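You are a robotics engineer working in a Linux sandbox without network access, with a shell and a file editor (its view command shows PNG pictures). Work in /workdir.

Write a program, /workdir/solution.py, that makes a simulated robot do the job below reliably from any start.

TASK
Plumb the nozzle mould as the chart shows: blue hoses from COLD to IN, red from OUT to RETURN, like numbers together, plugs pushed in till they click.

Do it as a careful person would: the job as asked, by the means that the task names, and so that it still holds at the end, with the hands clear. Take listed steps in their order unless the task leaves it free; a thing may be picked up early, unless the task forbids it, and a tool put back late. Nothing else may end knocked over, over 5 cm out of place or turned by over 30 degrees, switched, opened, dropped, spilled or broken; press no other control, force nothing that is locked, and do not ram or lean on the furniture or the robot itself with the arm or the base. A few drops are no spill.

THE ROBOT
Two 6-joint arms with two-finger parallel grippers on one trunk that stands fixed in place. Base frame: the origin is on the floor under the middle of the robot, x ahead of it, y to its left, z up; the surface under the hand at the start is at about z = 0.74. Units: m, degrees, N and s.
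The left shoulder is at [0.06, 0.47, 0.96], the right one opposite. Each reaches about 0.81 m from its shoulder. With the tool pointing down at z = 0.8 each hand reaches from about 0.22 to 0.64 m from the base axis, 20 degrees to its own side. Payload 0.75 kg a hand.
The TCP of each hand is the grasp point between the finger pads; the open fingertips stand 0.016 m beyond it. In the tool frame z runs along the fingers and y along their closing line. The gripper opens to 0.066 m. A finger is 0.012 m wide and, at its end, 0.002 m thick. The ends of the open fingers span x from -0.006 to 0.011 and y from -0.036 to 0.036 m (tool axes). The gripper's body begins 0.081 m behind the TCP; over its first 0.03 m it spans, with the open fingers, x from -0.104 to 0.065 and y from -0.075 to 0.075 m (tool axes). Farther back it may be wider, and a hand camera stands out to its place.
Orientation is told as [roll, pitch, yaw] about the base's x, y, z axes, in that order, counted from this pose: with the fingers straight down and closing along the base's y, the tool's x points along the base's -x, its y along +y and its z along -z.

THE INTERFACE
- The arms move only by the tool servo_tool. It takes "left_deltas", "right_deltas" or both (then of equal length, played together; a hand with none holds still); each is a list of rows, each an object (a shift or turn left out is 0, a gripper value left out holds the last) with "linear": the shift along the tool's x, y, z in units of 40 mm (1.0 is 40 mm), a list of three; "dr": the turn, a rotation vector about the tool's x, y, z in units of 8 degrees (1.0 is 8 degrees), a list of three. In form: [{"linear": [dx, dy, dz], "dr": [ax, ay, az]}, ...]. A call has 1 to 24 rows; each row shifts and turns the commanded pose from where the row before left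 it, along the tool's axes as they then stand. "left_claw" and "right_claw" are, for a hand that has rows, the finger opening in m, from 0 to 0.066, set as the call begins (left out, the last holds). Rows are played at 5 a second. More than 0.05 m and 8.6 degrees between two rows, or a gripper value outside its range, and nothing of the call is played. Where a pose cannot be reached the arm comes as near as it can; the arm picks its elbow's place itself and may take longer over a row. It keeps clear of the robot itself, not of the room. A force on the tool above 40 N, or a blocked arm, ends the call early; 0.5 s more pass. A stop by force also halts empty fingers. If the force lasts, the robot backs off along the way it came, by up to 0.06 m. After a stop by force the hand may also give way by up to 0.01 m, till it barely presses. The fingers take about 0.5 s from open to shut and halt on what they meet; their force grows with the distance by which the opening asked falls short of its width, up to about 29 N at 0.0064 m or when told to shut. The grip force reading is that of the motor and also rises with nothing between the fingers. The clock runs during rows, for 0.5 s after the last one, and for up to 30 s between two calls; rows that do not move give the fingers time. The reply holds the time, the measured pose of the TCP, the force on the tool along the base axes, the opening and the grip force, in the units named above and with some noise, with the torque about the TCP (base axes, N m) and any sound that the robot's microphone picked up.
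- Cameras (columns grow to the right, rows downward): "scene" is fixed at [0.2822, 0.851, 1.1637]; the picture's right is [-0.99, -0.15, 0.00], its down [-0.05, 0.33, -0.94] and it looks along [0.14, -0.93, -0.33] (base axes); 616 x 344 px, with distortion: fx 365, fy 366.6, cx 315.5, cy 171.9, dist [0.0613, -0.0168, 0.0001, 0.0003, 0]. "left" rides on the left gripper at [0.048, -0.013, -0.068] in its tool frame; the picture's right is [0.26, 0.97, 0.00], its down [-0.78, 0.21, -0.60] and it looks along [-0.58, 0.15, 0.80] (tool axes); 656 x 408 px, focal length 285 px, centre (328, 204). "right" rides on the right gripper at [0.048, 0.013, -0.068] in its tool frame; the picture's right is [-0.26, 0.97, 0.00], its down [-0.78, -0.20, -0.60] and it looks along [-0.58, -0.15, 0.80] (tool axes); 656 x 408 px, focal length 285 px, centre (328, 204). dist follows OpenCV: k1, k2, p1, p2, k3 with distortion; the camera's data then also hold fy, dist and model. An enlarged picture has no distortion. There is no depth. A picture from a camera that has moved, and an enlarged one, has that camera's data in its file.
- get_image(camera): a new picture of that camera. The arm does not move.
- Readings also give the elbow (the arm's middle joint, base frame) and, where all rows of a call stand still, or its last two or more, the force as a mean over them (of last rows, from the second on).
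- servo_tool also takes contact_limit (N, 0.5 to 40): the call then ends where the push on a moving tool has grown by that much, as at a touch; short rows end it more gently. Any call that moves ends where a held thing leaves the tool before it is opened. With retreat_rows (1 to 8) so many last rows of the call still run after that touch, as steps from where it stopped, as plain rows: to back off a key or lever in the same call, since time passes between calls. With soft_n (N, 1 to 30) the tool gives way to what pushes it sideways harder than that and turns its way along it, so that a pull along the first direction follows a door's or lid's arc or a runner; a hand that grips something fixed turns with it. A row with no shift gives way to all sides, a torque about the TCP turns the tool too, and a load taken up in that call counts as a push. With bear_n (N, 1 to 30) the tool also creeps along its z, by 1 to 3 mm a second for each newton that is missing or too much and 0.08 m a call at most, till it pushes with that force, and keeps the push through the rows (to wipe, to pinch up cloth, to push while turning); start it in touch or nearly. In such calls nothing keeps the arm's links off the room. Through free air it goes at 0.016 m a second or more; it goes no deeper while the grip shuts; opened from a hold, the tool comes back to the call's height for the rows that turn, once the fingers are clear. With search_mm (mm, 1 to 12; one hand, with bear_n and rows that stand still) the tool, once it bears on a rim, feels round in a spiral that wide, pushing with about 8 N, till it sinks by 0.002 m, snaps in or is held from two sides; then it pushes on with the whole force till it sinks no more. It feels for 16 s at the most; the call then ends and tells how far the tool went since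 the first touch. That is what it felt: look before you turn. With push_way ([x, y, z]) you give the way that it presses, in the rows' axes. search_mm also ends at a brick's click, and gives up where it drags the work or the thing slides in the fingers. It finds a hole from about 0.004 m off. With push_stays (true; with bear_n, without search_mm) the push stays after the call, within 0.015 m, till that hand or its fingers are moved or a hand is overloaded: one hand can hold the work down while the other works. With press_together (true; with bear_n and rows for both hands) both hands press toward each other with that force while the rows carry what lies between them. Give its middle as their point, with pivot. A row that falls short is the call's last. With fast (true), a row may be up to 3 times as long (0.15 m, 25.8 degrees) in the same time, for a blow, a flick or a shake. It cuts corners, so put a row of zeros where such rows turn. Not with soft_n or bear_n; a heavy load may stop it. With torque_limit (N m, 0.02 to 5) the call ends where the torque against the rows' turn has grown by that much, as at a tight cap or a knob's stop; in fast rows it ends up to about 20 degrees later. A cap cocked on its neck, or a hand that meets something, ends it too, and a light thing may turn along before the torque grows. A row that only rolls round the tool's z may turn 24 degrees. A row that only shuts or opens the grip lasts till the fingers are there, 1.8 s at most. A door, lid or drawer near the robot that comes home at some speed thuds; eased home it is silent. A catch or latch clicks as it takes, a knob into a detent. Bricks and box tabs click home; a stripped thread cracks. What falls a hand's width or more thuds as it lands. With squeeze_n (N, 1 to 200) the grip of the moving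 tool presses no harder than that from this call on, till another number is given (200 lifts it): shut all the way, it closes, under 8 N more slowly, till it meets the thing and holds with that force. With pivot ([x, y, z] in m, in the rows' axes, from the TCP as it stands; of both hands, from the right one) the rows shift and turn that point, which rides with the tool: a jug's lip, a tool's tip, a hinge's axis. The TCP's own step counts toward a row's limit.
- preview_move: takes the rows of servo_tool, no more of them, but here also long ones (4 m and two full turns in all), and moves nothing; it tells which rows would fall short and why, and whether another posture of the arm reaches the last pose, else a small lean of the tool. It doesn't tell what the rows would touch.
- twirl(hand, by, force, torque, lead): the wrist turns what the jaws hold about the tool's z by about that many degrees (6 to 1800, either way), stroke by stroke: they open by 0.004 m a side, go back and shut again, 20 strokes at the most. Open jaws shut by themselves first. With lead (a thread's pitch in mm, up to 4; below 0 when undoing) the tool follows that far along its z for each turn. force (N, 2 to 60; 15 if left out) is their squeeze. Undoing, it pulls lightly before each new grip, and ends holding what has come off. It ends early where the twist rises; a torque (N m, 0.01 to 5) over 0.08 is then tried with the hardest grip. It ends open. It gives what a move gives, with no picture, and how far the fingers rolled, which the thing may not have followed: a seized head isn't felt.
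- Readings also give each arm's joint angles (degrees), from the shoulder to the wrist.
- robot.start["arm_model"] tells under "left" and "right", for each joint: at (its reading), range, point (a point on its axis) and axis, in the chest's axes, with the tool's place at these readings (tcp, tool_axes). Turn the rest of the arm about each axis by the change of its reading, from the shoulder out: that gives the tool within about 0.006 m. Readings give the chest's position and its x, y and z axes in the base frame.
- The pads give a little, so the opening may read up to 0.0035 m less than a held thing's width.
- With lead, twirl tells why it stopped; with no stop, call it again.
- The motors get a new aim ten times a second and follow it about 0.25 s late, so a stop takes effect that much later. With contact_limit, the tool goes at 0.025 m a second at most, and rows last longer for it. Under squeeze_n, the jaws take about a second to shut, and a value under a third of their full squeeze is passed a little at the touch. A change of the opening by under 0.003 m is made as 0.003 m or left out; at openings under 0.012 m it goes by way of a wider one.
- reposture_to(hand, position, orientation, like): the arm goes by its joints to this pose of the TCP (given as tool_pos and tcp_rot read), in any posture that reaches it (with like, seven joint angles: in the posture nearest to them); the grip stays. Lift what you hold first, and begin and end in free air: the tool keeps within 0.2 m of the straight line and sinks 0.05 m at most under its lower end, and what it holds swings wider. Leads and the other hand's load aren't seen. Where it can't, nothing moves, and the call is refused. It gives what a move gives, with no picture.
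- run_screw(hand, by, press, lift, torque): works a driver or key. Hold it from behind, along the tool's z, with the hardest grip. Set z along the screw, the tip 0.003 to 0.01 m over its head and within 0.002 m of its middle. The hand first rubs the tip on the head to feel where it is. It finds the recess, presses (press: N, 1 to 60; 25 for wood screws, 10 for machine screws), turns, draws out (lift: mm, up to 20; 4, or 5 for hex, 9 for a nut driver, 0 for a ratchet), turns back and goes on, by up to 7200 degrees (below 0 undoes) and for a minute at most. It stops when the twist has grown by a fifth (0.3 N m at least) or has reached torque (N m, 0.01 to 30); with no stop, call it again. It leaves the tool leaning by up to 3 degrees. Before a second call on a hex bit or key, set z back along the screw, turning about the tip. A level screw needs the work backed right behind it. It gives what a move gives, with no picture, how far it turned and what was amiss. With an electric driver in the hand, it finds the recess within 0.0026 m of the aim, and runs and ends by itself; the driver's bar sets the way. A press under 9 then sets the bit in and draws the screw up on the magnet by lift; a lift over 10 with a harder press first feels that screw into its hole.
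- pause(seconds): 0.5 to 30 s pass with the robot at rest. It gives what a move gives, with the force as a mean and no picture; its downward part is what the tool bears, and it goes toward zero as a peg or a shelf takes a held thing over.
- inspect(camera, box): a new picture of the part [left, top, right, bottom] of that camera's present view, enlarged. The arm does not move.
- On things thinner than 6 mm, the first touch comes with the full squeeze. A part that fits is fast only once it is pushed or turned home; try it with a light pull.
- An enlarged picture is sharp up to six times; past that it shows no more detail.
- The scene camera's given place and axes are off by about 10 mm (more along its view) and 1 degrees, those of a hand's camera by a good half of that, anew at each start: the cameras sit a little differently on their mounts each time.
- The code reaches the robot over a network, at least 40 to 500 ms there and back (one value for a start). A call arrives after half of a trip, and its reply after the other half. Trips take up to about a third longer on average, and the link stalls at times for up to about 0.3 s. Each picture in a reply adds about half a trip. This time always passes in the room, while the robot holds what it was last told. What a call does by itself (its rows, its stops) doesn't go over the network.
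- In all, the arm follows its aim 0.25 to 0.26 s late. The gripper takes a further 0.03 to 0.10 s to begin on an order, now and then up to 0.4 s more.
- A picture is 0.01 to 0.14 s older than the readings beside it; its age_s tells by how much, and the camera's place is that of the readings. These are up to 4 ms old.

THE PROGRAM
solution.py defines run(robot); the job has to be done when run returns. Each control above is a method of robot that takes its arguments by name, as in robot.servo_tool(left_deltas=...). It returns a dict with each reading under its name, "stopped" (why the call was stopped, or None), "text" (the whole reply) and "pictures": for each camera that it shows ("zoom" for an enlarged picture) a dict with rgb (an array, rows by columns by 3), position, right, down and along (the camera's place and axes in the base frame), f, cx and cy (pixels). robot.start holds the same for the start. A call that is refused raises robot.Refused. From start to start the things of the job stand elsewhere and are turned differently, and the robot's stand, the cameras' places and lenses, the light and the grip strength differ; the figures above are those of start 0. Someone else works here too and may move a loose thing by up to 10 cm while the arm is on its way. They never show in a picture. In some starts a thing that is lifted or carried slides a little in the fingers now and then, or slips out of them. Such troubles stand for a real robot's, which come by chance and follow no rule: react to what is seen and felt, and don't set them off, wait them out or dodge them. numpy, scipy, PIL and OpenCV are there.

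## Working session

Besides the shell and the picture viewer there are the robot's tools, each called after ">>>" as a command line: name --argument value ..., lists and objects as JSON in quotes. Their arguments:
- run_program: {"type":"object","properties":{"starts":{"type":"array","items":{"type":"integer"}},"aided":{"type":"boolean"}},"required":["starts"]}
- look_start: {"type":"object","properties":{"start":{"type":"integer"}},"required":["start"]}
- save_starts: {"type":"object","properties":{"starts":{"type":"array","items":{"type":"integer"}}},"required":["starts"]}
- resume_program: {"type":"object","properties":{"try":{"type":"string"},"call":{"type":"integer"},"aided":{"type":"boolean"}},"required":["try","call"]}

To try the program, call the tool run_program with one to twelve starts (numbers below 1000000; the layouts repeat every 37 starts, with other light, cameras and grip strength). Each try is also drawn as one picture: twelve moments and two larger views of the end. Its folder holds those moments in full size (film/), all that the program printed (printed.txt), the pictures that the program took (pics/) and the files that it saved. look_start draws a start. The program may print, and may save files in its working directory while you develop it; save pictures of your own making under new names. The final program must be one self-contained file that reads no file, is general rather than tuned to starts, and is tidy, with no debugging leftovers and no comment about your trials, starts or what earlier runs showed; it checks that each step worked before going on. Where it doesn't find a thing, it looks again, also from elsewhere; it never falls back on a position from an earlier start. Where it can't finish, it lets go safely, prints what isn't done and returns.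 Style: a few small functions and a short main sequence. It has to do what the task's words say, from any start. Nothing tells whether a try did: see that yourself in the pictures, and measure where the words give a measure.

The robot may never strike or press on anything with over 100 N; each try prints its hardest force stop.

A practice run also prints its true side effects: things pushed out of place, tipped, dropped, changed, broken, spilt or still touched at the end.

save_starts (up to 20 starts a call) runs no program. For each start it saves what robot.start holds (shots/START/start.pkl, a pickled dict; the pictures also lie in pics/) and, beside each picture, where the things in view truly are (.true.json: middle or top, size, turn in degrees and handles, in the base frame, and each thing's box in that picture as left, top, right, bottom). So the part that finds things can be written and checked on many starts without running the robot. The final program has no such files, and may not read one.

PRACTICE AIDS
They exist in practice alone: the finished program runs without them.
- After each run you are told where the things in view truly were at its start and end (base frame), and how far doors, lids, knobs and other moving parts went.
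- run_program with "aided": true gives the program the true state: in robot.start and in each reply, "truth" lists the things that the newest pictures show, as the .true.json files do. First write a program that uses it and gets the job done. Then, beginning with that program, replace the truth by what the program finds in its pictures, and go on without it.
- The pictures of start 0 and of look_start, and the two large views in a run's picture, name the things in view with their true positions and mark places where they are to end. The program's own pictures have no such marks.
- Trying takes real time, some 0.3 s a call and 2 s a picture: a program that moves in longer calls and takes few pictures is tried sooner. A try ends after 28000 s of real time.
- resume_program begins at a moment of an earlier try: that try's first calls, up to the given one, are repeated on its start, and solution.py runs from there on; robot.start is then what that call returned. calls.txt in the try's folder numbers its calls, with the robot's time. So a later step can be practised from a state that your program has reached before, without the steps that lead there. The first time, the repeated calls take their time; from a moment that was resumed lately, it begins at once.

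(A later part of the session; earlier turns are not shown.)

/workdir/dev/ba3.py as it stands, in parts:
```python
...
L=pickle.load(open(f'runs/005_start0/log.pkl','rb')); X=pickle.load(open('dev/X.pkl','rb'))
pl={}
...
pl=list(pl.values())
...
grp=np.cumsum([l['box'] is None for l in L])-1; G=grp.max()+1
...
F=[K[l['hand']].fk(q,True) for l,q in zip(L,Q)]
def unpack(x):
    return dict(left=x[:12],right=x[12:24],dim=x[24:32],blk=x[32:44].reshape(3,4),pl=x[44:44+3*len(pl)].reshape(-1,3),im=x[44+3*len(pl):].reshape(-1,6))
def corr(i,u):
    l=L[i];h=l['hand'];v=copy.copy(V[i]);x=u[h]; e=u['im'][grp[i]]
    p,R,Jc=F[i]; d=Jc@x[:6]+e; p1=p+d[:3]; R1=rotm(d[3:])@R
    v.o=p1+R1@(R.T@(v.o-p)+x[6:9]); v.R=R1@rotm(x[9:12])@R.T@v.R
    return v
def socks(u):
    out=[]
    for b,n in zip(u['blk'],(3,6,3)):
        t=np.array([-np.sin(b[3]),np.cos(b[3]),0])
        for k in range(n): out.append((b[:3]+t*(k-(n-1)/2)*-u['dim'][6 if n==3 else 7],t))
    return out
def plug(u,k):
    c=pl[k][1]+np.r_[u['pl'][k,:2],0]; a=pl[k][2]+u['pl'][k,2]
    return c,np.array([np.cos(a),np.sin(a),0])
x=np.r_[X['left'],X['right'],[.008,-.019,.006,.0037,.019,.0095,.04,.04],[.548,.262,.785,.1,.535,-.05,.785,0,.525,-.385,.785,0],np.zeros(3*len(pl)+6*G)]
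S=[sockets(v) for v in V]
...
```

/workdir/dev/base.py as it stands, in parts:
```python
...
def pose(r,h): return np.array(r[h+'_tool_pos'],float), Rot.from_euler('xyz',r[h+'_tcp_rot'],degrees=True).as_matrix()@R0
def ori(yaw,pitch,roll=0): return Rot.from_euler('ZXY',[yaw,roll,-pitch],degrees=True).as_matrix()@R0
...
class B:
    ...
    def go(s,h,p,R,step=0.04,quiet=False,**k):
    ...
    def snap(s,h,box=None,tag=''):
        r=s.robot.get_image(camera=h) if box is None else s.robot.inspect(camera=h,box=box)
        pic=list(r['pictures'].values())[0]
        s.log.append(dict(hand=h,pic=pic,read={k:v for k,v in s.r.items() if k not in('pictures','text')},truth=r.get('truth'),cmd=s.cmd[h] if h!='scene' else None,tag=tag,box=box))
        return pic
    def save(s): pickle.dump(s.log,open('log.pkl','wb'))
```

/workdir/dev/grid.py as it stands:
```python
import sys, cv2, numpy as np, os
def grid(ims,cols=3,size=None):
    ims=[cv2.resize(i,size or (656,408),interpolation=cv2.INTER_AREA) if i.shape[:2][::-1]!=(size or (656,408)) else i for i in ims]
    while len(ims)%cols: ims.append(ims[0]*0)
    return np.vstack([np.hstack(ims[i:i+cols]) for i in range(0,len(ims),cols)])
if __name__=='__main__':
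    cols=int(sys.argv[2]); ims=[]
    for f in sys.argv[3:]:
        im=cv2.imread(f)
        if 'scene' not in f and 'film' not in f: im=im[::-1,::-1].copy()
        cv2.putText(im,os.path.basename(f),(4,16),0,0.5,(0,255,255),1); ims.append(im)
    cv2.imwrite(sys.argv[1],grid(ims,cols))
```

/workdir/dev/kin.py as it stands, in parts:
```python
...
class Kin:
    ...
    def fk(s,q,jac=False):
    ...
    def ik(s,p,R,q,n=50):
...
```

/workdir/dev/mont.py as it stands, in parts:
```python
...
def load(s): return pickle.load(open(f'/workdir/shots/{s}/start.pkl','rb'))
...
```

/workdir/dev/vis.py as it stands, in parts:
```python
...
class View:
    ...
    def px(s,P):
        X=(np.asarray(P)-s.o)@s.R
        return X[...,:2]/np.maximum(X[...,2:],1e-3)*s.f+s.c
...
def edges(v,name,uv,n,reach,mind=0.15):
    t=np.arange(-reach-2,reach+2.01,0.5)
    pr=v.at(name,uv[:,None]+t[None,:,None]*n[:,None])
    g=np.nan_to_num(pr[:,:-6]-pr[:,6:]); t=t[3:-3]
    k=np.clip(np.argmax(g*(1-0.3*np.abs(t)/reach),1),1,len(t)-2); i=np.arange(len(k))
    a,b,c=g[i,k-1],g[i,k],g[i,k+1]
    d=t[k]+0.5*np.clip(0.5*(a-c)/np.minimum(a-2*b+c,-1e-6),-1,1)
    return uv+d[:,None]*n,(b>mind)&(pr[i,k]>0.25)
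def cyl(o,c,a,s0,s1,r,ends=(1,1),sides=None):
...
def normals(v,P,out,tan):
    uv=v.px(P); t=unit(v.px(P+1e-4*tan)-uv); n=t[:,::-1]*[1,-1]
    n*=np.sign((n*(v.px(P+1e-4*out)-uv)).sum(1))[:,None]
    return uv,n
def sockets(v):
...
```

```bash
cd /workdir; python3 - <<'EOF'
s=open('dev/ba3.py').read()
s=s[:s.index('x=np.r_[X')]+'''
x=np.r_[X['left'],X['right'],[.008,-.019,.006,.0037,.019,.0095,.04,.04],[.545,.254,.79,0,.535,-.055,.79,0,.532,-.378,.79,0],np.zeros(3*len(pl)+6*G)]
S=[sockets(v) for v in V]
from scipy.sparse import lil_matrix
def hexpts(c,t,r):
    P=[];O=[];T=[]; z=np.array([0,0,1.])
    cs=[np.sin(a)*t+np.cos(a)*z for a in np.radians(np.arange(7)*60)]
    for a,b in zip(cs,cs[1:]):
        for w in(.3,.5,.7): P.append(a*(1-w)+b*w); O.append(a+b); T.append(b-a)
    return c+r*np.array(P),np.array(O),np.array(T)
x0=x.copy()
for it,(thr,reach,sig) in enumerate([(25,0,.3),(12,0,.3),(5,0,.5),(0,3,1),(0,2,1),(0,2,1)]):
    u=unpack(x); obs=[]
    for i,l in enumerate(L):
        v=corr(i,u); z=v.f/285; o=[]
        for k,(c,t) in enumerate(socks(u)):
            if not S[i]: break
            d=np.linalg.norm(np.array([s[0] for s in S[i]])-v.px(c),axis=1)
            if not reach:
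                if d.min()<thr*z: o.append(('c',k,S[i][d.argmin()][0],None,None))
            elif d.min()<6*z:
                uv,n=normals(v,*hexpts(c,t,u['dim'][5])); e,ok=edges(v,'brass',uv,n,reach*z+1)
                o.append(('h',k,e,n,ok))
        for k in range(len(pl)):
            c,a=plug(u,k); D=u['dim']; w=v.px(c)
            if not(0<w[0]<656 and 0<w[1]<408) or (c-v.o)@v.R[:,2]<0.03: continue
            for nm,args,ch in(('b',(D[1],D[2],D[0],(0,1)),pl[k][0]),('n',(D[2],D[4],D[3],(0,1),(D[4]-.004,D[4])),'brass')):
                uv,n=normals(v,*cyl(v.o,c,a,*args)); e,ok=edges(v,ch,uv,n,(reach or 4)*z+1)
                if ok.mean()>0.6: o.append((nm,k,e,n,ok))
            P,O,T=cyl(v.o,c,a,D[1],D[2],D[0],(1,0)); uv,n=normals(v,P,O,T); e,ok=edges(v,pl[k][0],uv,n,(reach or 4)*z+1); ok[:16]=0; ok[19:25]=0
            if ok.sum()>3: o.append(('r',k,e,n,ok))
        obs.append(o)
    def resi(i,u,sk):
        v=corr(i,u); D=u['dim']; out=[np.zeros(0)]; z=(v.f/285)**0.5
        for nm,k,e,n,ok in obs[i]:
            if nm=='c': out.append((v.px(sk[k][0])-e)*3/z); continue
            if nm=='h': P=hexpts(*sk[k],D[5])[0]
            else: P=cyl(v.o,*plug(u,k),*{'b':(D[1],D[2],D[0],(0,1)),'r':(D[1],D[2],D[0],(1,0)),'n':(D[2],D[4],D[3],(0,1),(D[4]-.004,D[4]))}[nm])[0]
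            out.append(((v.px(P)-e)*n).sum(1)[ok]/z)
        return np.concatenate(out)
    sg=np.r_[([.03]*6+[.006]*3+[.012]*3)*2,[.003]*8,[.02,.02,.02,.1]*3,[.0003,.0003,.005]*len(pl),np.array([.001]*3+[.006]*3).tolist()*G]; sg[-6*G:]*=sig
    mu=x0.copy(); mu[:24]=0
    def res(x):
        u=unpack(x); sk=socks(u); return np.concatenate([resi(i,u,sk) for i in range(len(L))])
    own=np.concatenate([np.full(len(resi(i,u,socks(u))),grp[i]) for i in range(len(L))])
    for _ in range(2):
        r=res(x); n0=len(x)-6*G; Jm=np.zeros((len(r),len(x)))
        for j in range(n0):
            y=x.copy(); y[j]+=1e-6; Jm[:,j]=(res(y)-r)/1e-6
        for j in range(6):
            y=x.copy(); y[n0+j::6]+=1e-6; Jm[np.arange(len(r)),n0+j+6*own]=(res(y)-r)/1e-6
        w=1/(1+(r/(0.7 if it>2 else 5))**2)/0.7**2
        H=Jm.T@(Jm*w[:,None])+np.diag(1/sg**2); x=x-np.linalg.solve(H,Jm.T@(w*r)+(x-mu)/sg**2)
    u=unpack(x); print(it,len(r),np.median(abs(res(x))),u['dim']*1000,u['blk']*1000,sep=' ')
for h in K: print(h,np.degrees(u[h][:6]),u[h][6:9]*1000,np.degrees(u[h][9:]))
for g in range(G): 
    i=list(grp).index(g); d=F[i][2]@u[L[i]['hand']][:6]+u['im'][g]; print(g,u['im'][g,:3]*1000,np.degrees(u['im'][g,3:]),' total',d[:3]*1000,np.degrees(d[3:]))
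pickle.dump(u,open('dev/U.pkl','wb'))
'''
open('dev/ba3.py','w').write(s)
EOF
time python3 dev/ba3.py
```

```text
0 3386 0.3838865899026925 [  7.52 -17.77   5.02   3.33  18.21   9.5   45.16  44.94] [[ 550.55  255.11  789.77   -0.75]
 [ 549.75  -59.91  790.09    5.27]
 [ 550.74 -375.34  789.5    -0.39]]
1 3593 0.3129744599464455 [  7.57 -17.79   4.97   3.5   18.01   9.5   45.07  44.99] [[ 550.14  255.09  789.71   -0.01]
 [ 549.85  -59.9   790.07    3.77]
 [ 550.58 -375.59  789.9    -0.34]]
2 3608 0.3326478141616025 [  7.59 -17.33   5.23   3.49  18.47   9.5   45.11  44.93] [[ 550.41  255.23  789.81   -0.74]
 [ 549.78  -59.9   790.15    4.19]
 [ 550.91 -375.46  790.11    2.34]]
3 4904 0.26104617047601597 [  7.59 -17.86   4.92   3.54  17.97  11.39  44.91  45.05] [[ 549.54  255.15  789.8    -0.02]
 [ 549.66  -59.77  789.77    3.07]
 [ 548.13 -374.62  791.68   -1.9 ]]
4 4993 0.27130935052441874 [  7.6  -17.99   4.81   3.56  17.81  11.44  44.86  45.12] [[ 549.38  255.17  789.79    0.8 ]
 [ 549.67  -59.8   789.78    2.89]
 [ 545.71 -374.4   792.74    4.54]]
5 4986 0.27117306646663325 [  7.6  -18.04   4.79   3.57  17.78  11.44  44.83  45.12] [[ 549.35  255.15  789.79    0.91]
 [ 549.64  -59.81  789.8     2.94]
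 [ 544.22 -374.26  793.19   10.8 ]]
left [ 0.59  0.04  0.38 -0.49 -1.61  2.28] [  3.53  -1.96 -14.69] [-0.29 -0.83 -0.3 ]
right [ 0.13  0.26 -0.39 -1.62  0.99 -0.68] [-4.95 -1.57 -1.22] [ 0.4  -0.53 -0.13]
0 [ 0.06 -0.27  0.23] [-0.03  0.07  0.11]  total [ 1.08 -4.63 -1.97] [-0.47 -1.11  1.65]
1 [-0.61 -0.69  0.9 ] [ 0.08 -0.16  0.15]  total [ 0.92 -4.93 -0.57] [-0.66 -1.42  1.35]
2 [-0.12  0.17 -0.  ] [-0.02  0.07 -0.02]  total [-0.67 -5.15 -1.52] [-1.04 -0.85  1.33]
3 [-0.16 -0.42  0.11] [ 0.03  0.03 -0.02]  total [-2.75 -7.61 -1.1 ] [-1.9  -0.29  0.26]
4 [0.31 0.06 0.37] [-0.02  0.08  0.08]  total [-2.4  -7.77 -0.79] [-1.98 -0.19  0.34]
5 [ 0.14  0.67 -0.01] [-0.02 -0.08 -0.02]  total [ 0.13 -5.1  -0.9 ] [-1.1 -1.1  1. ]
6 [-0.11  0.4  -0.46] [-0.2  -0.03 -0.14]  total [-2.49 -6.86 -2.26] [-2.05 -0.75  0.14]
7 [-0.13 -0.39  0.48] [ 0.08 -0.16 -0.04]  total [-0.69 -6.39  0.95] [-1.47 -0.78  0.72]
8 [-0.23  1.1  -0.02] [-0.16 -0.21 -0.18]  total [ 0.31 -5.34 -1.46] [-1.38 -1.47  0.5 ]
9 [ 0.14  0.31 -0.29] [-0.09  0.13 -0.13]  total [-0.2  -5.97 -1.9 ] [-1.52 -0.9   0.51]
10 [-0.03  0.16  0.49] [-0.14  0.31 -0.2 ]  total [-3.31 -6.88 -0.78] [-2.04 -0.19  0.16]
11 [-0.04  0.35 -0.46] [ 0.03 -0.1   0.21]  total [-3.16 -7.04 -1.58] [-1.81 -0.8   0.68]
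12 [ 0.13 -0.15 -0.11] [ 0.04 -0.33 -0.02]  total [-4.4  -7.28 -0.36] [-1.85 -0.32  0.39]
13 [-0.42 -0.07 -0.34] [ 0.23 -0.28  0.19]  total [-3.28 -6.21 -0.43] [-1.3  -0.55  1.12]
14 [-0.57 -0.23 -0.81] [ 0.12 -0.21  0.19]  total [-3.42 -5.96 -1.53] [-1.27 -0.61  1.3 ]
15 [ 0.21 -0.12  0.29] [0.02 0.02 0.05]  total [-2.68 -7.93 -0.94] [-1.94 -0.21  0.32]
16 [ 0.07 -0.32  0.14] [-0.05  0.05  0.08]  total [ 1.07 -4.57 -2.14] [-0.46 -1.17  1.6 ]
17 [-0.2   0.13  0.38] [ 0.01  0.06 -0.1 ]  total [ 0.07 -4.52  0.74] [-1.7   0.33  1.33]
18 [-0.24  0.26 -0.04] [0.06 0.05 0.03]  total [-0.96 -3.62  0.29] [-1.53  0.81  1.6 ]
19 [ 0.86  0.17 -0.21] [-0.26  0.16 -0.13]  total [ 1.94 -3.57 -0.34] [-2.06  0.01  1.36]
20 [-0.09 -0.15 -0.86] [-0.13  0.11  0.05]  total [ 1.12 -2.19 -1.06] [-2.12  0.2   1.6 ]
21 [-0.77  1.23  1.  ] [ 0.29 -0.24 -0.13]  total [ 0.2  -0.7   0.33] [-1.65 -0.06  1.52]
22 [0.65 0.91 0.05] [-0.01 -0.12  0.16]  total [-0.05 -1.07 -0.9 ] [-1.45  0.5   2.12]
23 [ 1.08 -1.49  0.59] [-0.24 -0.27 -0.19]  total [ 3.98 -3.32  1.89] [-2.17 -0.63  1.32]
24 [-0.94  0.73  0.96] [ 0.2  -0.12  0.15]  total [-1.59  0.46 -0.73] [-1.31  0.49  2.11]
25 [ 0.6   0.56 -0.63] [ 0.14 -0.   -0.14]  total [ 1.65 -2.63  0.11] [-1.55  0.58  1.54]
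26 [-1.62  1.26 -0.3 ] [-0.09 -0.17  0.11]  total [ 0.17 -1.67  0.58] [-1.73  0.24  1.93]
27 [-0.21 -0.17 -0.02] [-0.1   0.24  0.01]  total [ 2.43 -2.49  1.42] [-2.07 -0.43  1.14]
28 [ 0.36  0.37 -0.36] [ 0.02 -0.1   0.05]  total [ 2.44 -2.45  0.77] [-2.   -0.71  1.05]
29 [-0.11  0.56 -0.62] [-0.11  0.41  0.05]  total [ 1.22 -1.29 -1.24] [-2.15 -0.24  1.31]
30 [ 0.61 -0.04 -0.13] [-0.07  0.   -0.5 ]  total [ 0.67 -1.84 -1.76] [-1.97 -0.31  1.1 ]
31 [ 1.21 -0.91 -0.23] [-0.09  0.08  0.2 ]  total [ 2.05 -3.51 -1.29] [-1.9  -0.41  1.77]
32 [ 0.38 -1.59  0.63] [ 0.04 -0.46  0.6 ]  total [ 2.49 -3.7   1.15] [-1.95 -0.56  2.13]
33 [-0.29  0.38  0.3 ] [-0.11  0.15 -0.06]  total [ 0.56 -4.19  0.52] [-1.83  0.19  1.36]
real	1m21.320s
user	1m22.199s
sys	0m0.535s
```

```bash
cd /workdir; cat dev/base.py dev/kin.py - > solution.py <<'EOF'
def run(robot):
    b=B(robot); h='left'; K=Kin(robot.start,h); out=[]
    for P,O in (([0.46,0.24,0.86],ori(0,20)),([0.48,0.0,0.86],ori(0,30))):
        r=b.go(h,P,O); q0=K.ik(np.array(P),O,np.radians(np.array(r[h+'_joint angles'])[J]))[0]
        seq=[0,2,2.5,3,3.2,3.4,3.4,3.4,3,2.6,2.2,1.8,1.4,1.0,0.6,0.2,-0.2,-0.2,-0.2,0.8,1.8,2.8,0]
        for s in seq:
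            q=q0+np.radians(s)*np.array([1,-1,1,1,1,1])
            r=b.go(h,*K.fk(q),quiet=True)
            p,R=pose(r,h); qr=K.ik(p,R,np.radians(np.array(r[h+'_joint angles'])[J]))[0]
            qr=np.radians(np.array(r[h+'_joint angles'])[J])
            tau=K.fk(qr,True)[2].T@np.r_[r[h+'_ft_force'],r[h+'_torque']]
            print(s,np.round(np.degrees(qr-q0)*[1,-1,1,1,1,1],1),np.round(np.degrees(qr-q),1),np.round(tau,2),r['time_s'])
EOF
```

```text
(no output)
```

>>> run_program --starts '[0]'

```text
start 0: the program ran to its end; ended at 57 s after 48 calls; force stops 0; side effects: none; picture: runs/006_start0/film.png
truly, at the start (base frame, m): blue hose middle [0.428, 0.173, 0.748]; blue hose plug middle [0.467, 0.358, 0.748], turned -41.0 degrees; blue hose plug middle [0.512, 0.002, 0.748], turned -129.0 degrees; blue hose middle [0.341, 0.155, 0.745]; blue hose plug middle [0.404, 0.332, 0.748], turned -48.0 degrees; blue hose plug middle [0.41, -0.019, 0.748], turned -130.0 degrees; blue hose middle [0.436, 0.157, 0.745]; blue hose plug middle [0.509, 0.33, 0.748], turned -50.0 degrees; blue hose plug middle [0.496, -0.019, 0.748], turned -131.0 degrees; red hose middle [0.246, -0.261, 0.743]; red hose plug middle [0.296, -0.081, 0.748], turned -44.0 degrees; red hose plug middle [0.327, -0.43, 0.748], turned -126.0 degrees; red hose middle [0.441, -0.351, 0.745]; red hose plug middle [0.489, -0.17, 0.748], turned -43.0 degrees; red hose plug middle [0.525, -0.519, 0.748], turned -124.0 degrees; red hose middle [0.385, -0.277, 0.747]
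truly, at the end (base frame, m): blue hose middle [0.428, 0.173, 0.748]; blue hose plug middle [0.467, 0.358, 0.748], turned -41.0 degrees; blue hose plug middle [0.512, 0.002, 0.748], turned -129.0 degrees; blue hose middle [0.341, 0.155, 0.745]; blue hose plug middle [0.404, 0.332, 0.748], turned -48.0 degrees; blue hose plug middle [0.41, -0.019, 0.748], turned -130.0 degrees; blue hose middle [0.436, 0.157, 0.745]; blue hose plug middle [0.509, 0.33, 0.748], turned -50.0 degrees; blue hose plug middle [0.496, -0.019, 0.748], turned -131.0 degrees; red hose middle [0.246, -0.261, 0.743]; red hose plug middle [0.296, -0.081, 0.748], turned -44.0 degrees; red hose plug middle [0.327, -0.43, 0.748], turned -126.0 degrees; red hose middle [0.441, -0.351, 0.745]; red hose plug middle [0.489, -0.17, 0.748], turned -43.0 degrees; red hose middle [0.385, -0.277, 0.747]; red hose plug middle [0.436, -0.099, 0.748], turned -44.0 degrees
] None 30.6 [-9.4, 14.1, 0.9] 0.0661 0.1 {}
0 [ 0.3 -0.6 -1.   0.3  0.5  0.1] [ 0.3  0.6 -1.   0.3  0.5  0.1] [-1.09  1.15  3.7   0.42  3.13  0.05] 31.7
2 [ 2.1 -0.2  0.7  1.9  2.3  1.9] [ 0.1  2.2 -1.3 -0.1  0.3 -0.1] [ 1.89 -0.29 -4.16 -0.2  -4.24 -0.06] 32.8
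2.5 [2.4 0.  0.8 2.3 3.4 2.2] [-0.1  2.5 -1.7 -0.2  0.9 -0.3] [ 0.61  1.95 -0.7   0.12 -1.85 -0.04] 33.9
3 [2.8 0.8 1.3 3.3 3.7 2.4] [-0.2  2.2 -1.7  0.3  0.7 -0.6] [ 1.53  0.31 -3.85 -0.12 -4.23 -0.05] 35.1
3.2 [3.  0.9 1.5 3.3 3.8 2.7] [-0.2  2.3 -1.7  0.1  0.6 -0.5] [ 1.69 -0.15 -4.37 -0.13 -4.48 -0.03] 36.2
3.4 [3.3 1.4 2.4 3.3 3.7 3.1] [-0.1  2.  -1.  -0.1  0.3 -0.3] [ 2.21 -0.59 -4.55  0.04 -4.28  0.04] 37.3
3.4 [3.3 1.5 2.4 3.3 3.7 3.1] [-0.1  1.9 -1.  -0.1  0.3 -0.3] [ 1.56 -0.42 -4.32 -0.12 -4.11 -0.02] 38.4
3.4 [3.4 1.5 2.5 3.3 3.7 3.1] [-0.   1.9 -0.9 -0.1  0.3 -0.3] [ 1.15  0.15 -3.84 -0.17 -3.88  0.  ] 39.5
3 [3.2 1.5 2.3 3.3 3.8 2.8] [ 0.2  1.5 -0.7  0.3  0.8 -0.2] [ 0.52  1.46  0.08  0.19 -0.62  0.02] 40.6
2.6 [2.8 1.5 2.3 3.  3.2 2.8] [ 0.2  1.1 -0.3  0.4  0.6  0.2] [0.54 1.54 1.37 0.53 0.7  0.08] 41.7
2.2 [2.3 1.5 1.7 2.7 3.  2. ] [ 0.1  0.7 -0.5  0.5  0.8 -0.2] [-0.68  1.18  2.56  0.31  2.02  0.05] 42.8
1.8 [1.9 1.5 1.1 2.4 2.6 1.4] [ 0.1  0.3 -0.7  0.6  0.8 -0.4] [-1.26  0.28  2.51  0.11  2.54  0.03] 44.0
1.4 [1.6 1.3 0.9 1.7 2.2 1.3] [ 0.2  0.1 -0.5  0.3  0.8 -0.1] [-0.69 -0.5   1.81  0.12  2.24  0.04] 45.1
1.0 [1.1 1.2 0.9 1.5 1.5 1.1] [ 0.1 -0.2 -0.1  0.5  0.5  0.1] [-0.99 -0.28  2.16  0.1   2.47  0.04] 46.4
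0.6 [0.7 1.1 0.9 0.9 0.7 0.7] [ 0.1 -0.5  0.3  0.3  0.1  0.1] [-0.18 -1.39 -0.04 -0.01  0.81  0.04] 47.4
0.2 [ 0.3  0.4  0.2  0.8  0.7 -0.2] [ 0.1 -0.2 -0.   0.6  0.5 -0.4] [-1.06  1.36  3.96  0.47  3.34  0.04] 48.5
-0.2 [-0.  -0.3 -0.5  0.1  0.6 -0.2] [ 0.2  0.1 -0.3  0.3  0.8 -0. ] [-1.84  1.38  3.8   0.25  3.4   0.06] 49.6
-0.2 [-0.  -0.3 -0.6  0.1  0.5 -0.2] [ 0.2  0.1 -0.4  0.3  0.7 -0. ] [-0.52  0.56  2.87  0.4   2.8   0.07] 50.7
-0.2 [-0.  -0.3 -0.6  0.1  0.5 -0.2] [ 0.2  0.1 -0.4  0.3  0.7 -0. ] [-1.38  0.24  2.61  0.08  2.73  0.03] 51.8
0.8 [ 0.9 -0.3 -0.7  1.   1.9  0.3] [ 0.1  1.1 -1.5  0.2  1.1 -0.5] [-0.93  1.89  3.5   0.26  2.57 -0.04] 53.0
1.8 [ 1.8 -0.2  0.1  1.9  2.6  1.2] [-0.   2.  -1.7  0.1  0.8 -0.6] [ 1.63  0.25 -3.54 -0.16 -3.88 -0.07] 54.2
2.8 [2.9 0.7 1.4 2.8 3.2 2.6] [ 0.1  2.1 -1.4  0.   0.4 -0.2] [ 1.87 -0.07 -3.99 -0.1  -4.17 -0.03] 55.3
0 [-0.2 -0.9 -1.8  0.7  1.5 -0.5] [-0.2  0.9 -1.8  0.7  1.5 -0.5] [-2.    1.44  4.1   0.25  3.73  0.05] 56.4
```

```bash
cd /workdir; cat runs/006*/printed.txt
```

```text
go left [0.46 0.24 0.86] err [-0.6 -5.1  2.8] [-0.7  0.2  0.4] None 2.3 [1.4, -0.6, 3.4] 0.0661 0.0 {}
0 [ 0.5  0.  -0.5  0.7  0.3  0.3] [ 0.5 -0.  -0.5  0.7  0.3  0.3] [ 0.08 -1.52 -1.2   0.02 -0.13  0.07] 3.4
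2 [2.4 0.9 1.6 2.2 1.9 2. ] [ 0.4  1.1 -0.4  0.2 -0.1  0. ] [ 0.34  0.39 -2.84 -0.18 -1.92 -0.03] 4.7
2.5 [2.4 1.5 2.4 3.1 2.  2.3] [-0.1  1.  -0.1  0.6 -0.5 -0.2] [ 0.23  0.97 -2.65 -0.22 -2.05 -0.07] 5.8
3 [2.9 2.  2.8 3.5 2.5 2.5] [-0.1  1.  -0.2  0.5 -0.5 -0.5] [ 0.36  0.4  -3.09 -0.24 -2.21 -0.07] 6.9
3.2 [3.1 2.4 3.2 3.5 2.9 3.1] [-0.1  0.8 -0.   0.3 -0.3 -0.1] [ 0.07  1.08 -1.76 -0.04 -1.58  0.01] 8.0
3.4 [3.5 2.5 3.3 3.7 3.5 3.5] [ 0.1  0.9 -0.1  0.3  0.1  0.1] [ 0.35  1.05 -0.97 -0.02 -1.11 -0.05] 9.2
3.4 [3.5 2.5 3.3 4.  3.6 3.4] [ 0.1  0.9 -0.1  0.6  0.2  0. ] [ 0.21  1.13 -0.43 -0.04 -0.83 -0.06] 10.3
3.4 [3.5 2.6 3.3 4.  3.6 3.4] [ 0.1  0.8 -0.1  0.6  0.2  0. ] [ 0.03  1.72  0.2  -0.01 -0.59 -0.03] 11.4
3 [3.  2.6 3.2 3.9 3.1 2.6] [-0.   0.4  0.2  0.9  0.1 -0.4] [0.13 1.04 0.8  0.18 0.22 0.05] 12.5
2.6 [2.7 2.6 3.1 3.6 2.9 2.4] [ 0.1 -0.   0.5  1.   0.3 -0.2] [-0.11  1.17  2.32  0.25  1.19  0.07] 13.6
2.2 [2.5 2.5 2.4 3.  2.7 1.9] [ 0.3 -0.3  0.2  0.8  0.5 -0.3] [ 0.1  -0.09  2.12  0.33  1.46  0.09] 14.7
1.8 [1.9 2.4 2.3 2.7 1.8 1.3] [ 0.1 -0.6  0.5  0.9 -0.  -0.5] [ 0.06 -0.22  1.78  0.27  1.26  0.08] 15.8
1.4 [1.6 1.7 1.7 2.3 1.8 1.4] [ 0.2 -0.3  0.3  0.9  0.4  0. ] [-0.34  0.2   2.64  0.26  1.54  0.1 ] 16.9
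1.0 [1.3 1.5 1.5 1.8 1.  0.8] [ 0.3 -0.5  0.5  0.8 -0.  -0.2] [-0.19  0.45  2.93  0.3   1.54  0.06] 18.0
0.6 [0.9 0.9 0.8 1.5 1.1 0.5] [ 0.3 -0.3  0.2  0.9  0.5 -0.1] [-0.36 -0.14  1.86  0.2   1.21  0.12] 19.2
0.2 [0.5 0.8 0.7 1.  0.3 0. ] [ 0.3 -0.6  0.5  0.8  0.1 -0.2] [-0.16 -0.14  1.53  0.16  1.15  0.07] 20.3
-0.2 [-0.1  0.2  0.1  0.8  0.3 -0.6] [ 0.1 -0.4  0.3  1.   0.5 -0.4] [ 0.02 -0.21  2.81  0.26  1.87  0.03] 21.4
-0.2 [-0.1  0.1 -0.   0.8  0.2 -0.9] [ 0.1 -0.3  0.2  1.   0.4 -0.7] [-0.75  0.39  2.76  0.06  1.75  0.03] 22.6
-0.2 [-0.1  0.1 -0.   0.8  0.2 -0.9] [ 0.1 -0.3  0.2  1.   0.4 -0.7] [-0.64 -0.39  2.03  0.02  1.51  0.02] 23.7
0.8 [ 0.5  0.1  0.7  1.4  0.4 -0.2] [-0.3  0.7 -0.1  0.6 -0.4 -1. ] [ 0.3   0.35 -2.76 -0.26 -1.92 -0.09] 24.9
1.8 [1.5 0.9 1.5 2.1 1.6 1.3] [-0.3  0.9 -0.3  0.3 -0.2 -0.5] [ 0.25  0.7  -2.74 -0.26 -2.03 -0.08] 26.0
2.8 [2.6 2.  2.7 3.3 2.5 2.1] [-0.2  0.8 -0.1  0.5 -0.3 -0.7] [ 0.76  0.58 -3.03 -0.11 -2.   -0.08] 27.0
0 [-0.   0.8  0.8  1.   0.3 -0.1] [-0.  -0.8  0.8  1.   0.3 -0.1] [-0.35  0.21  2.71  0.26  1.74  0.09] 28.2
go left [0.48 0.   0.86] err [-2.3 -2.1 -0.9] [-0.2  0.3  0.1] None 30.6 [-9.4, 14.1, 0.9] 0.0661 0.1 {}
0 [ 0.3 -0.6 -1.   0.3  0.5  0.1] [ 0.3  0.6 -1.   0.3  0.5  0.1] [-1.09  1.15  3.7   0.42  3.13  0.05] 31.7
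2 [ 2.1 -0.2  0.7  1.9  2.3  1.9] [ 0.1  2.2 -1.3 -0.1  0.3 -0.1] [ 1.89 -0.29 -4.16 -0.2  -4.24 -0.06] 32.8
2.5 [2.4 0.  0.8 2.3 3.4 2.2] [-0.1  2.5 -1.7 -0.2  0.9 -0.3] [ 0.61  1.95 -0.7   0.12 -1.85 -0.04] 33.9
3 [2.8 0.8 1.3 3.3 3.7 2.4] [-0.2  2.2 -1.7  0.3  0.7 -0.6] [ 1.53  0.31 -3.85 -0.12 -4.23 -0.05] 35.1
3.2 [3.  0.9 1.5 3.3 3.8 2.7] [-0.2  2.3 -1.7  0.1  0.6 -0.5] [ 1.69 -0.15 -4.37 -0.13 -4.48 -0.03] 36.2
3.4 [3.3 1.4 2.4 3.3 3.7 3.1] [-0.1  2.  -1.  -0.1  0.3 -0.3] [ 2.21 -0.59 -4.55  0.04 -4.28  0.04] 37.3
3.4 [3.3 1.5 2.4 3.3 3.7 3.1] [-0.1  1.9 -1.  -0.1  0.3 -0.3] [ 1.56 -0.42 -4.32 -0.12 -4.11 -0.02] 38.4
3.4 [3.4 1.5 2.5 3.3 3.7 3.1] [-0.   1.9 -0.9 -0.1  0.3 -0.3] [ 1.15  0.15 -3.84 -0.17 -3.88  0.  ] 39.5
3 [3.2 1.5 2.3 3.3 3.8 2.8] [ 0.2  1.5 -0.7  0.3  0.8 -0.2] [ 0.52  1.46  0.08  0.19 -0.62  0.02] 40.6
2.6 [2.8 1.5 2.3 3.  3.2 2.8] [ 0.2  1.1 -0.3  0.4  0.6  0.2] [0.54 1.54 1.37 0.53 0.7  0.08] 41.7
2.2 [2.3 1.5 1.7 2.7 3.  2. ] [ 0.1  0.7 -0.5  0.5  0.8 -0.2] [-0.68  1.18  2.56  0.31  2.02  0.05] 42.8
1.8 [1.9 1.5 1.1 2.4 2.6 1.4] [ 0.1  0.3 -0.7  0.6  0.8 -0.4] [-1.26  0.28  2.51  0.11  2.54  0.03] 44.0
1.4 [1.6 1.3 0.9 1.7 2.2 1.3] [ 0.2  0.1 -0.5  0.3  0.8 -0.1] [-0.69 -0.5   1.81  0.12  2.24  0.04] 45.1
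1.0 [1.1 1.2 0.9 1.5 1.5 1.1] [ 0.1 -0.2 -0.1  0.5  0.5  0.1] [-0.99 -0.28  2.16  0.1   2.47  0.04] 46.4
0.6 [0.7 1.1 0.9 0.9 0.7 0.7] [ 0.1 -0.5  0.3  0.3  0.1  0.1] [-0.18 -1.39 -0.04 -0.01  0.81  0.04] 47.4
0.2 [ 0.3  0.4  0.2  0.8  0.7 -0.2] [ 0.1 -0.2 -0.   0.6  0.5 -0.4] [-1.06  1.36  3.96  0.47  3.34  0.04] 48.5
-0.2 [-0.  -0.3 -0.5  0.1  0.6 -0.2] [ 0.2  0.1 -0.3  0.3  0.8 -0. ] [-1.84  1.38  3.8   0.25  3.4   0.06] 49.6
-0.2 [-0.  -0.3 -0.6  0.1  0.5 -0.2] [ 0.2  0.1 -0.4  0.3  0.7 -0. ] [-0.52  0.56  2.87  0.4   2.8   0.07] 50.7
-0.2 [-0.  -0.3 -0.6  0.1  0.5 -0.2] [ 0.2  0.1 -0.4  0.3  0.7 -0. ] [-1.38  0.24  2.61  0.08  2.73  0.03] 51.8
0.8 [ 0.9 -0.3 -0.7  1.   1.9  0.3] [ 0.1  1.1 -1.5  0.2  1.1 -0.5] [-0.93  1.89  3.5   0.26  2.57 -0.04] 53.0
1.8 [ 1.8 -0.2  0.1  1.9  2.6  1.2] [-0.   2.  -1.7  0.1  0.8 -0.6] [ 1.63  0.25 -3.54 -0.16 -3.88 -0.07] 54.2
2.8 [2.9 0.7 1.4 2.8 3.2 2.6] [ 0.1  2.1 -1.4  0.   0.4 -0.2] [ 1.87 -0.07 -3.99 -0.1  -4.17 -0.03] 55.3
0 [-0.2 -0.9 -1.8  0.7  1.5 -0.5] [-0.2  0.9 -1.8  0.7  1.5 -0.5] [-2.    1.44  4.1   0.25  3.73  0.05] 56.4
```

```bash
cd /workdir; cat >> dev/base.py <<'EOF'
EOF
cat > dev/exp1.py <<'EOF'
OFF={'left':np.radians([0.59,0.04,0.38,-0.49,-1.61,2.28]),'right':np.radians([0.13,0.26,-0.39,-1.62,0.99,-0.68])}
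def things(r):
    t=r.get('truth'); return t if isinstance(t,list) else t['things']
def run(robot):
    b=B(robot); h='left'; K=Kin(robot.start,h)
    def q_now(): 
        return K.ik(*pose(b.r,h),np.radians(np.array(b.r[h+'_joint angles'])[J]))[0]
    def true(): return K.fk(q_now()+OFF[h])
    def goto(p,R,n=1,tol=0.001,**k):
        qt=K.ik(np.array(p),R,q_now())[0]-OFF[h]; pt,Rt=K.fk(qt)
        b.go(h,pt,Rt,quiet=True,**k)
        for i in range(n):
            e=pt-pose(b.r,h)[0]
            print('   err',np.round((true()[0]-p)*1000,1),b.r['stopped'],b.r[h+'_ft_force'])
            if np.linalg.norm(e)<tol or i==n-1: break
            b.go(h,b.cmd[h][0]+e,Rt,quiet=True)
    def show():
        b.snap('scene'); print([(t['centre'],t.get('yaw'),t.get('tilt')) for t in things(b.log[-1]) if t['name']=='blue hose plug'])
    c=np.array([0.404,0.332,0.7475]); yaw=42; a=np.array([np.cos(np.radians(yaw)),np.sin(np.radians(yaw)),0]); Z=np.array([0,0,1.])
    R=ori(yaw,20); p=c-0.009*a-R[:,2]*0.0105
    goto(p+Z*0.08,R,left_claw=0.04)
    goto(p+Z*0.03,R,4); b.snap(h)
    goto(p,R,4,step=0.01); b.snap(h)
    b.go(h,*b.cmd[h],left_claw=0.0); b.go(h,*b.cmd[h]); b.snap(h); b.snap(h,[228,60,428,260])
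    goto(p+Z*0.06,R,step=0.02); b.snap(h); show()
    S=np.array([0.55,0.30,0.79]); X=np.array([1.,0,0]); R=ori(0,20); p=S-0.028*X-R[:,2]*0.0105
    goto(p-0.03*X+Z*0.02,R,step=0.02); b.snap(h); show()
    goto(p-0.02*X,R,6); b.snap(h); b.snap(h,[228,100,428,260])
    goto(p-0.008*X,R,6); b.snap(h); b.snap(h,[228,100,428,260]); show()
    r=robot.servo_tool(left_deltas=[{'linear':[0,0,0]}]*3,bear_n=20,search_mm=5,push_way=(R.T@X).tolist()); b.r=r
    print(r['text']); print(true()[0]-p)
    b.snap(h); b.snap(h,[228,100,428,260]); show()
    b.cmd[h]=pose(r,h)
    b.go(h,*b.cmd[h],left_claw=0.03); b.go(h,*b.cmd[h]); b.snap(h)
    b.go(h,b.cmd[h][0]+[-0.02,0,0.06],b.cmd[h][1]); b.snap(h); show()
    goto([0.33,0.2,0.98],ori(0,-5),left_claw=0.066); b.snap(h); show()
    b.save()
EOF
cat dev/base.py dev/kin.py dev/exp1.py > solution.py
cat > dev/showlog.py <<'EOF'
import pickle,sys,cv2,numpy as np,glob
sys.path.insert(0,'/workdir/dev')
from grid import grid
run=sorted(glob.glob('/workdir/runs/'+sys.argv[1]+'*'))[-1]
L=pickle.load(open(run+'/log.pkl','rb'))
I=[int(a) for a in sys.argv[2:]] or range(len(L)); ims=[]
for i in I:
    im=L[i]['pic']['rgb'][...,::-1]
    if L[i]['hand']!='scene': im=im[::-1,::-1]
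    im=im.copy(); cv2.putText(im,f"{i} {L[i]['tag']}",(4,16),0,0.6,(0,255,255),1); ims.append(im)
cv2.imwrite('/workdir/view/a.png',grid(ims,4 if len(ims)>9 else 3,(492,306) if len(ims)>9 else None))
EOF
```

```text
(no output)
```

>>> run_program --starts '[0]' --aided true

```text
start 0: the program ran to its end; ended at 56 s after 51 calls; force stops 0; side effects: none; picture: runs/007_start0/film.png
truly, at the start (base frame, m): blue hose middle [0.428, 0.173, 0.748]; blue hose plug middle [0.467, 0.358, 0.748], turned -41.0 degrees; blue hose plug middle [0.512, 0.002, 0.748], turned -129.0 degrees; blue hose middle [0.341, 0.155, 0.745]; blue hose plug middle [0.404, 0.332, 0.748], turned -48.0 degrees; blue hose plug middle [0.41, -0.019, 0.748], turned -130.0 degrees; blue hose middle [0.436, 0.157, 0.745]; blue hose plug middle [0.509, 0.33, 0.748], turned -50.0 degrees; blue hose plug middle [0.496, -0.019, 0.748], turned -131.0 degrees; red hose middle [0.246, -0.261, 0.743]; red hose plug middle [0.296, -0.081, 0.748], turned -44.0 degrees; red hose plug middle [0.327, -0.43, 0.748], turned -126.0 degrees; red hose middle [0.441, -0.351, 0.745]; red hose plug middle [0.489, -0.17, 0.748], turned -43.0 degrees; red hose plug middle [0.525, -0.519, 0.748], turned -124.0 degrees; red hose middle [0.385, -0.277, 0.747]
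truly, at the end (base frame, m): blue hose middle [0.428, 0.173, 0.748]; blue hose plug middle [0.467, 0.358, 0.748], turned -41.0 degrees; blue hose plug middle [0.512, 0.002, 0.748], turned -129.0 degrees; blue hose middle [0.408, 0.184, 0.759]; blue hose plug middle [0.54, 0.3, 0.789], turned -89.0 degrees; blue hose plug middle [0.4, -0.002, 0.748], turned -154.0 degrees; blue hose middle [0.436, 0.157, 0.745]; blue hose plug middle [0.509, 0.33, 0.748], turned -50.0 degrees; blue hose plug middle [0.496, -0.019, 0.748], turned -131.0 degrees; red hose middle [0.246, -0.261, 0.743]; red hose plug middle [0.296, -0.081, 0.748], turned -44.0 degrees; red hose plug middle [0.327, -0.43, 0.748], turned -126.0 degrees; red hose middle [0.441, -0.351, 0.745]; red hose plug middle [0.489, -0.17, 0.748], turned -43.0 degrees; red hose plug middle [0.525, -0.519, 0.748], turned -124.0 degrees; red hose middle [0.385, -0.277, 0.747]
one [-9.2, 4.0, 1.8]
   err [ 1.1  0.5 -0.5] None [-5.9, 2.8, 1.3]
   err [ 1.2  0.5 -0.6] None [0.8, -0.7, 0.7]
   err [ 0.7  0.6 -0.9] None [3.8, -0.8, 0.7]
   err [ 0.1  0.5 -1.2] None [5.9, -0.6, -1.8]
[([0.467, 0.358, 0.748], -41.0, 90), ([0.512, 0.002, 0.748], -129.0, 90), ([0.523, 0.302, 0.79], -88.0, 90), ([0.401, -0.002, 0.748], -151.0, 90), ([0.509, 0.33, 0.748], -50.0, 90), ([0.496, -0.019, 0.748], -131.0, 90)]
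time_s: 43.6
left_tool_pos: [0.5279, 0.3032, 0.797]
left_tcp_rot: [1.3, -16.0, -0.9]
left_ft_force: [-3.4, 2.3, 2.7]
left_mean force: [-14.8, 4.76, 3.51]
left_torque: [-0.13, -0.22, -0.02]
left_grip_width: 0.0146
left_gripper_force: 29.1
left_joint angles: [22.4, 33.2, 0.0, 95.9, -11.7, 37.1, 30.2]
left_elbow: [0.2581, 0.388, 1.1779]
right_tool_pos: [0.2646, -0.1158, 1.0805]
right_tcp_rot: [-0.7, 0.5, 0.2]
right_ft_force: [-0.3, 0.5, -0.4]
right_mean force: [-0.16, 0.03, 0.04]
right_torque: [0.02, 0.01, 0.01]
right_grip_width: 0.0661
right_gripper_force: 0.0
right_joint angles: [59.9, 10.7, 0.0, 72.3, 0.2, 97.8, 59.7]
right_elbow: [0.1169, -0.371, 1.2439]
left joints allow a turn about the tool's z of: [200.0, -140.0]
the left tool went since the first touch: [0.0058, 0.0, -0.0019]
chest position: [-0.0001, -0.0, 0.9601]
chest axes: [[1.0, 0.0, 0.0002], [0.0, 1.0, 0.0], [-0.0002, 0.0, 1.0]]
stopped in row 3 (left hand): it sank and bears again, or is held from two sides; the commanded pose is now the measured one
[ 0.0104 -0.0027 -0.0036]
[([0.467, 0.358, 0.748], -41.0, 90), ([0.512, 0.002, 0.748], -129.0, 90), ([0.54, 0.3, 0.789], -88.0, 93), ([0.4, -0.002, 0.748], -154.0, 90), ([0.509, 0.33, 0.748], -50.0, 90), ([0.496, -0.019, 0.748], -131.0, 90)]
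go left [0.5279 0.3032 0.797 ] err [-0.1  0.1  0.1] [0.1 0.1 0. ] None 47.6 [-1.9, 1.3, 0.0] 0.0297 0.0 {}
go left [0.5279 0.3032 0.797 ] err [-0.1  0.1  0.2] [0.1 0.1 0. ] None 48.8 [-1.8, 0.9, -0.3] 0.0297 0.1 {}
go left [0.5079 0.3032 0.857 ] err [ 2.4  1.2 -3.6] [0.3 0.4 0.2] None 50.8 [10.1, -3.8, -5.3] 0.0297 0.1 {}
[([0.467, 0.358, 0.748], -41.0, 90), ([0.512, 0.002, 0.748], -129.0, 90), ([0.54, 0.3, 0.789], -89.0, 92), ([0.4, -0.002, 0.748], -154.0, 90), ([0.509, 0.33, 0.748], -50.0, 90), ([0.496, -0.019, 0.748], -131.0, 90)]
   err [-1.8  2.3 -4.9] None [0.6, -2.1, -4.9]
[([0.467, 0.358, 0.748], -41.0, 90), ([0.512, 0.002, 0.748], -129.0, 90), ([0.54, 0.3, 0.789], -89.0, 92), ([0.4, -0.002, 0.748], -154.0, 90), ([0.509, 0.33, 0.748], -50.0, 90), ([0.496, -0.019, 0.748], -131.0, 90)]
```

```bash
cd /workdir; head -c 5000 runs/007*/printed.txt; python3 dev/showlog.py 007
```

```text
   err [-0.  -3.4  2.6] None [1.4, -0.6, 3.5]
   err [ 1.7 -3.9  2.3] None [0.9, -1.7, 4.0]
   err [ 0.7  0.7 -0.3] None [1.6, -2.2, 2.9]
   err [-0.   1.1 -0.8] None [3.0, -1.3, 1.5]
   err [-1.   0.5 -1.1] None [0.7, 0.7, 0.0]
   err [-2.4 -0.2  2.2] None [-3.8, 3.3, 3.1]
   err [-0.8 -1.2  0.1] None [-8.9, 4.3, 7.8]
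   err [-0.7 -1.4  0. ] None [-10.0, 4.3, 7.8]
   err [-0.6 -1.5  0. ] None [-11.5, 3.5, 8.2]
go left [0.3996 0.3329 0.7569] err [-2.1 -3.2  2.1] [-0.3  0.1 -0.1] None 14.4 [-6.4, 2.4, 6.6] 0.0146 28.9 {}
go left [0.3996 0.3329 0.7569] err [-1.9 -3.2  2.1] [-0.2 -0.  -0. ] None 15.5 [-3.9, 1.7, 5.4] 0.0146 29.0 {}
   err [-1.6  0.5 -4.7] None [3.7, -1.7, -7.1]
[([0.467, 0.358, 0.748], -41.0, 90), ([0.512, 0.002, 0.748], -129.0, 90), ([0.401, 0.334, 0.804], -46.0, 90), ([0.409, -0.021, 0.748], -134.0, 90), ([0.509, 0.33, 0.748], -50.0, 90), ([0.496, -0.019, 0.748], -131.0, 90)]
   err [-4.8 -0.   1.9] None [-8.0, 3.3, 1.9]
[([0.467, 0.358, 0.748], -41.0, 90), ([0.512, 0.002, 0.748], -129.0, 90), ([0.497, 0.301, 0.813], -88.0, 90), ([0.4, -0.004, 0.748], -149.0, 90), ([0.509, 0.33, 0.748], -50.0, 90), ([0.496, -0.019, 0.748], -131.0, 90)]
   err [-5.8 -2.5  0.9] None [-6.8, 1.6, 2.4]
   err [ 1.9 -0.7  0.2] None [-8.9, 3.1, 2.6]
   err [ 2.1 -0.7  0.2] None [-0.6, -0.8, 1.4]
   err [ 0.2  0.2 -1.5] None [5.2, -2.8, -0.3]
   err [-0.   0.3 -1.7] None [4.1, -2.6, -2.0]
   err [-0.1  0.8 -1.7] None [0.8, 0.1, -2.7]
   err [-3.6 -3.   1.2] None [-8.1, 2.5, 2.7]
   err [ 1.   0.5 -0.5] None [-9.2, 4.0, 1.8]
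   err [ 1.1  0.5 -0.5] None [-5.9, 2.8, 1.3]
   err [ 1.2  0.5 -0.6] None [0.8, -0.7, 0.7]
   err [ 0.7  0.6 -0.9] None [3.8, -0.8, 0.7]
   err [ 0.1  0.5 -1.2] None [5.9, -0.6, -1.8]
[([0.467, 0.358, 0.748], -41.0, 90), ([0.512, 0.002, 0.748], -129.0, 90), ([0.523, 0.302, 0.79], -88.0, 90), ([0.401, -0.002, 0.748], -151.0, 90), ([0.509, 0.33, 0.748], -50.0, 90), ([0.496, -0.019, 0.748], -131.0, 90)]
time_s: 43.6
left_tool_pos: [0.5279, 0.3032, 0.797]
left_tcp_rot: [1.3, -16.0, -0.9]
left_ft_force: [-3.4, 2.3, 2.7]
left_mean force: [-14.8, 4.76, 3.51]
left_torque: [-0.13, -0.22, -0.02]
left_grip_width: 0.0146
left_gripper_force: 29.1
left_joint angles: [22.4, 33.2, 0.0, 95.9, -11.7, 37.1, 30.2]
left_elbow: [0.2581, 0.388, 1.1779]
right_tool_pos: [0.2646, -0.1158, 1.0805]
right_tcp_rot: [-0.7, 0.5, 0.2]
right_ft_force: [-0.3, 0.5, -0.4]
right_mean force: [-0.16, 0.03, 0.04]
right_torque: [0.02, 0.01, 0.01]
right_grip_width: 0.0661
right_gripper_force: 0.0
right_joint angles: [59.9, 10.7, 0.0, 72.3, 0.2, 97.8, 59.7]
right_elbow: [0.1169, -0.371, 1.2439]
left joints allow a turn about the tool's z of: [200.0, -140.0]
the left tool went since the first touch: [0.0058, 0.0, -0.0019]
chest position: [-0.0001, -0.0, 0.9601]
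chest axes: [[1.0, 0.0, 0.0002], [0.0, 1.0, 0.0], [-0.0002, 0.0, 1.0]]
stopped in row 3 (left hand): it sank and bears again, or is held from two sides; the commanded pose is now the measured one
[ 0.0104 -0.0027 -0.0036]
[([0.467, 0.358, 0.748], -41.0, 90), ([0.512, 0.002, 0.748], -129.0, 90), ([0.54, 0.3, 0.789], -88.0, 93), ([0.4, -0.002, 0.748], -154.0, 90), ([0.509, 0.33, 0.748], -50.0, 90), ([0.496, -0.019, 0.748], -131.0, 90)]
go left [0.5279 0.3032 0.797 ] err [-0.1  0.1  0.1] [0.1 0.1 0. ] None 47.6 [-1.9, 1.3, 0.0] 0.0297 0.0 {}
go left [0.5279 0.3032 0.797 ] err [-0.1  0.1  0.2] [0.1 0.1 0. ] None 48.8 [-1.8, 0.9, -0.3] 0.0297 0.1 {}
go left [0.5079 0.3032 0.857 ] err [ 2.4  1.2 -3.6] [0.3 0.4 0.2] None 50.8 [10.1, -3.8, -5.3] 0.0297 0.1 {}
[([0.467, 0.358, 0.748], -41.0, 90), ([0.512, 0.002, 0.748], -129.0, 90), ([0.54, 0.3, 0.789], -89.0, 92), ([0.4, -0.002, 0.748], -154.0, 90), ([0.509, 0.33, 0.748], -50.0, 90), ([0.496, -0.019, 0.748], -131.0, 90)]
   err [-1.8  2.3 -4.9] None [0.6, -2.1, -4.9]
[([0.467, 0.358, 0.748], -41.0, 90), ([0.512, 0.002, 0.748], -129.0, 90), ([0.54, 0.3, 0.789], -89.0, 92), ([0.4, -0.002, 0.748], -154.0, 90), ([0.509, 0.33, 0.748], -50.0, 90), ([0.496, -0.019, 0.748], -131.0, 90)]
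```

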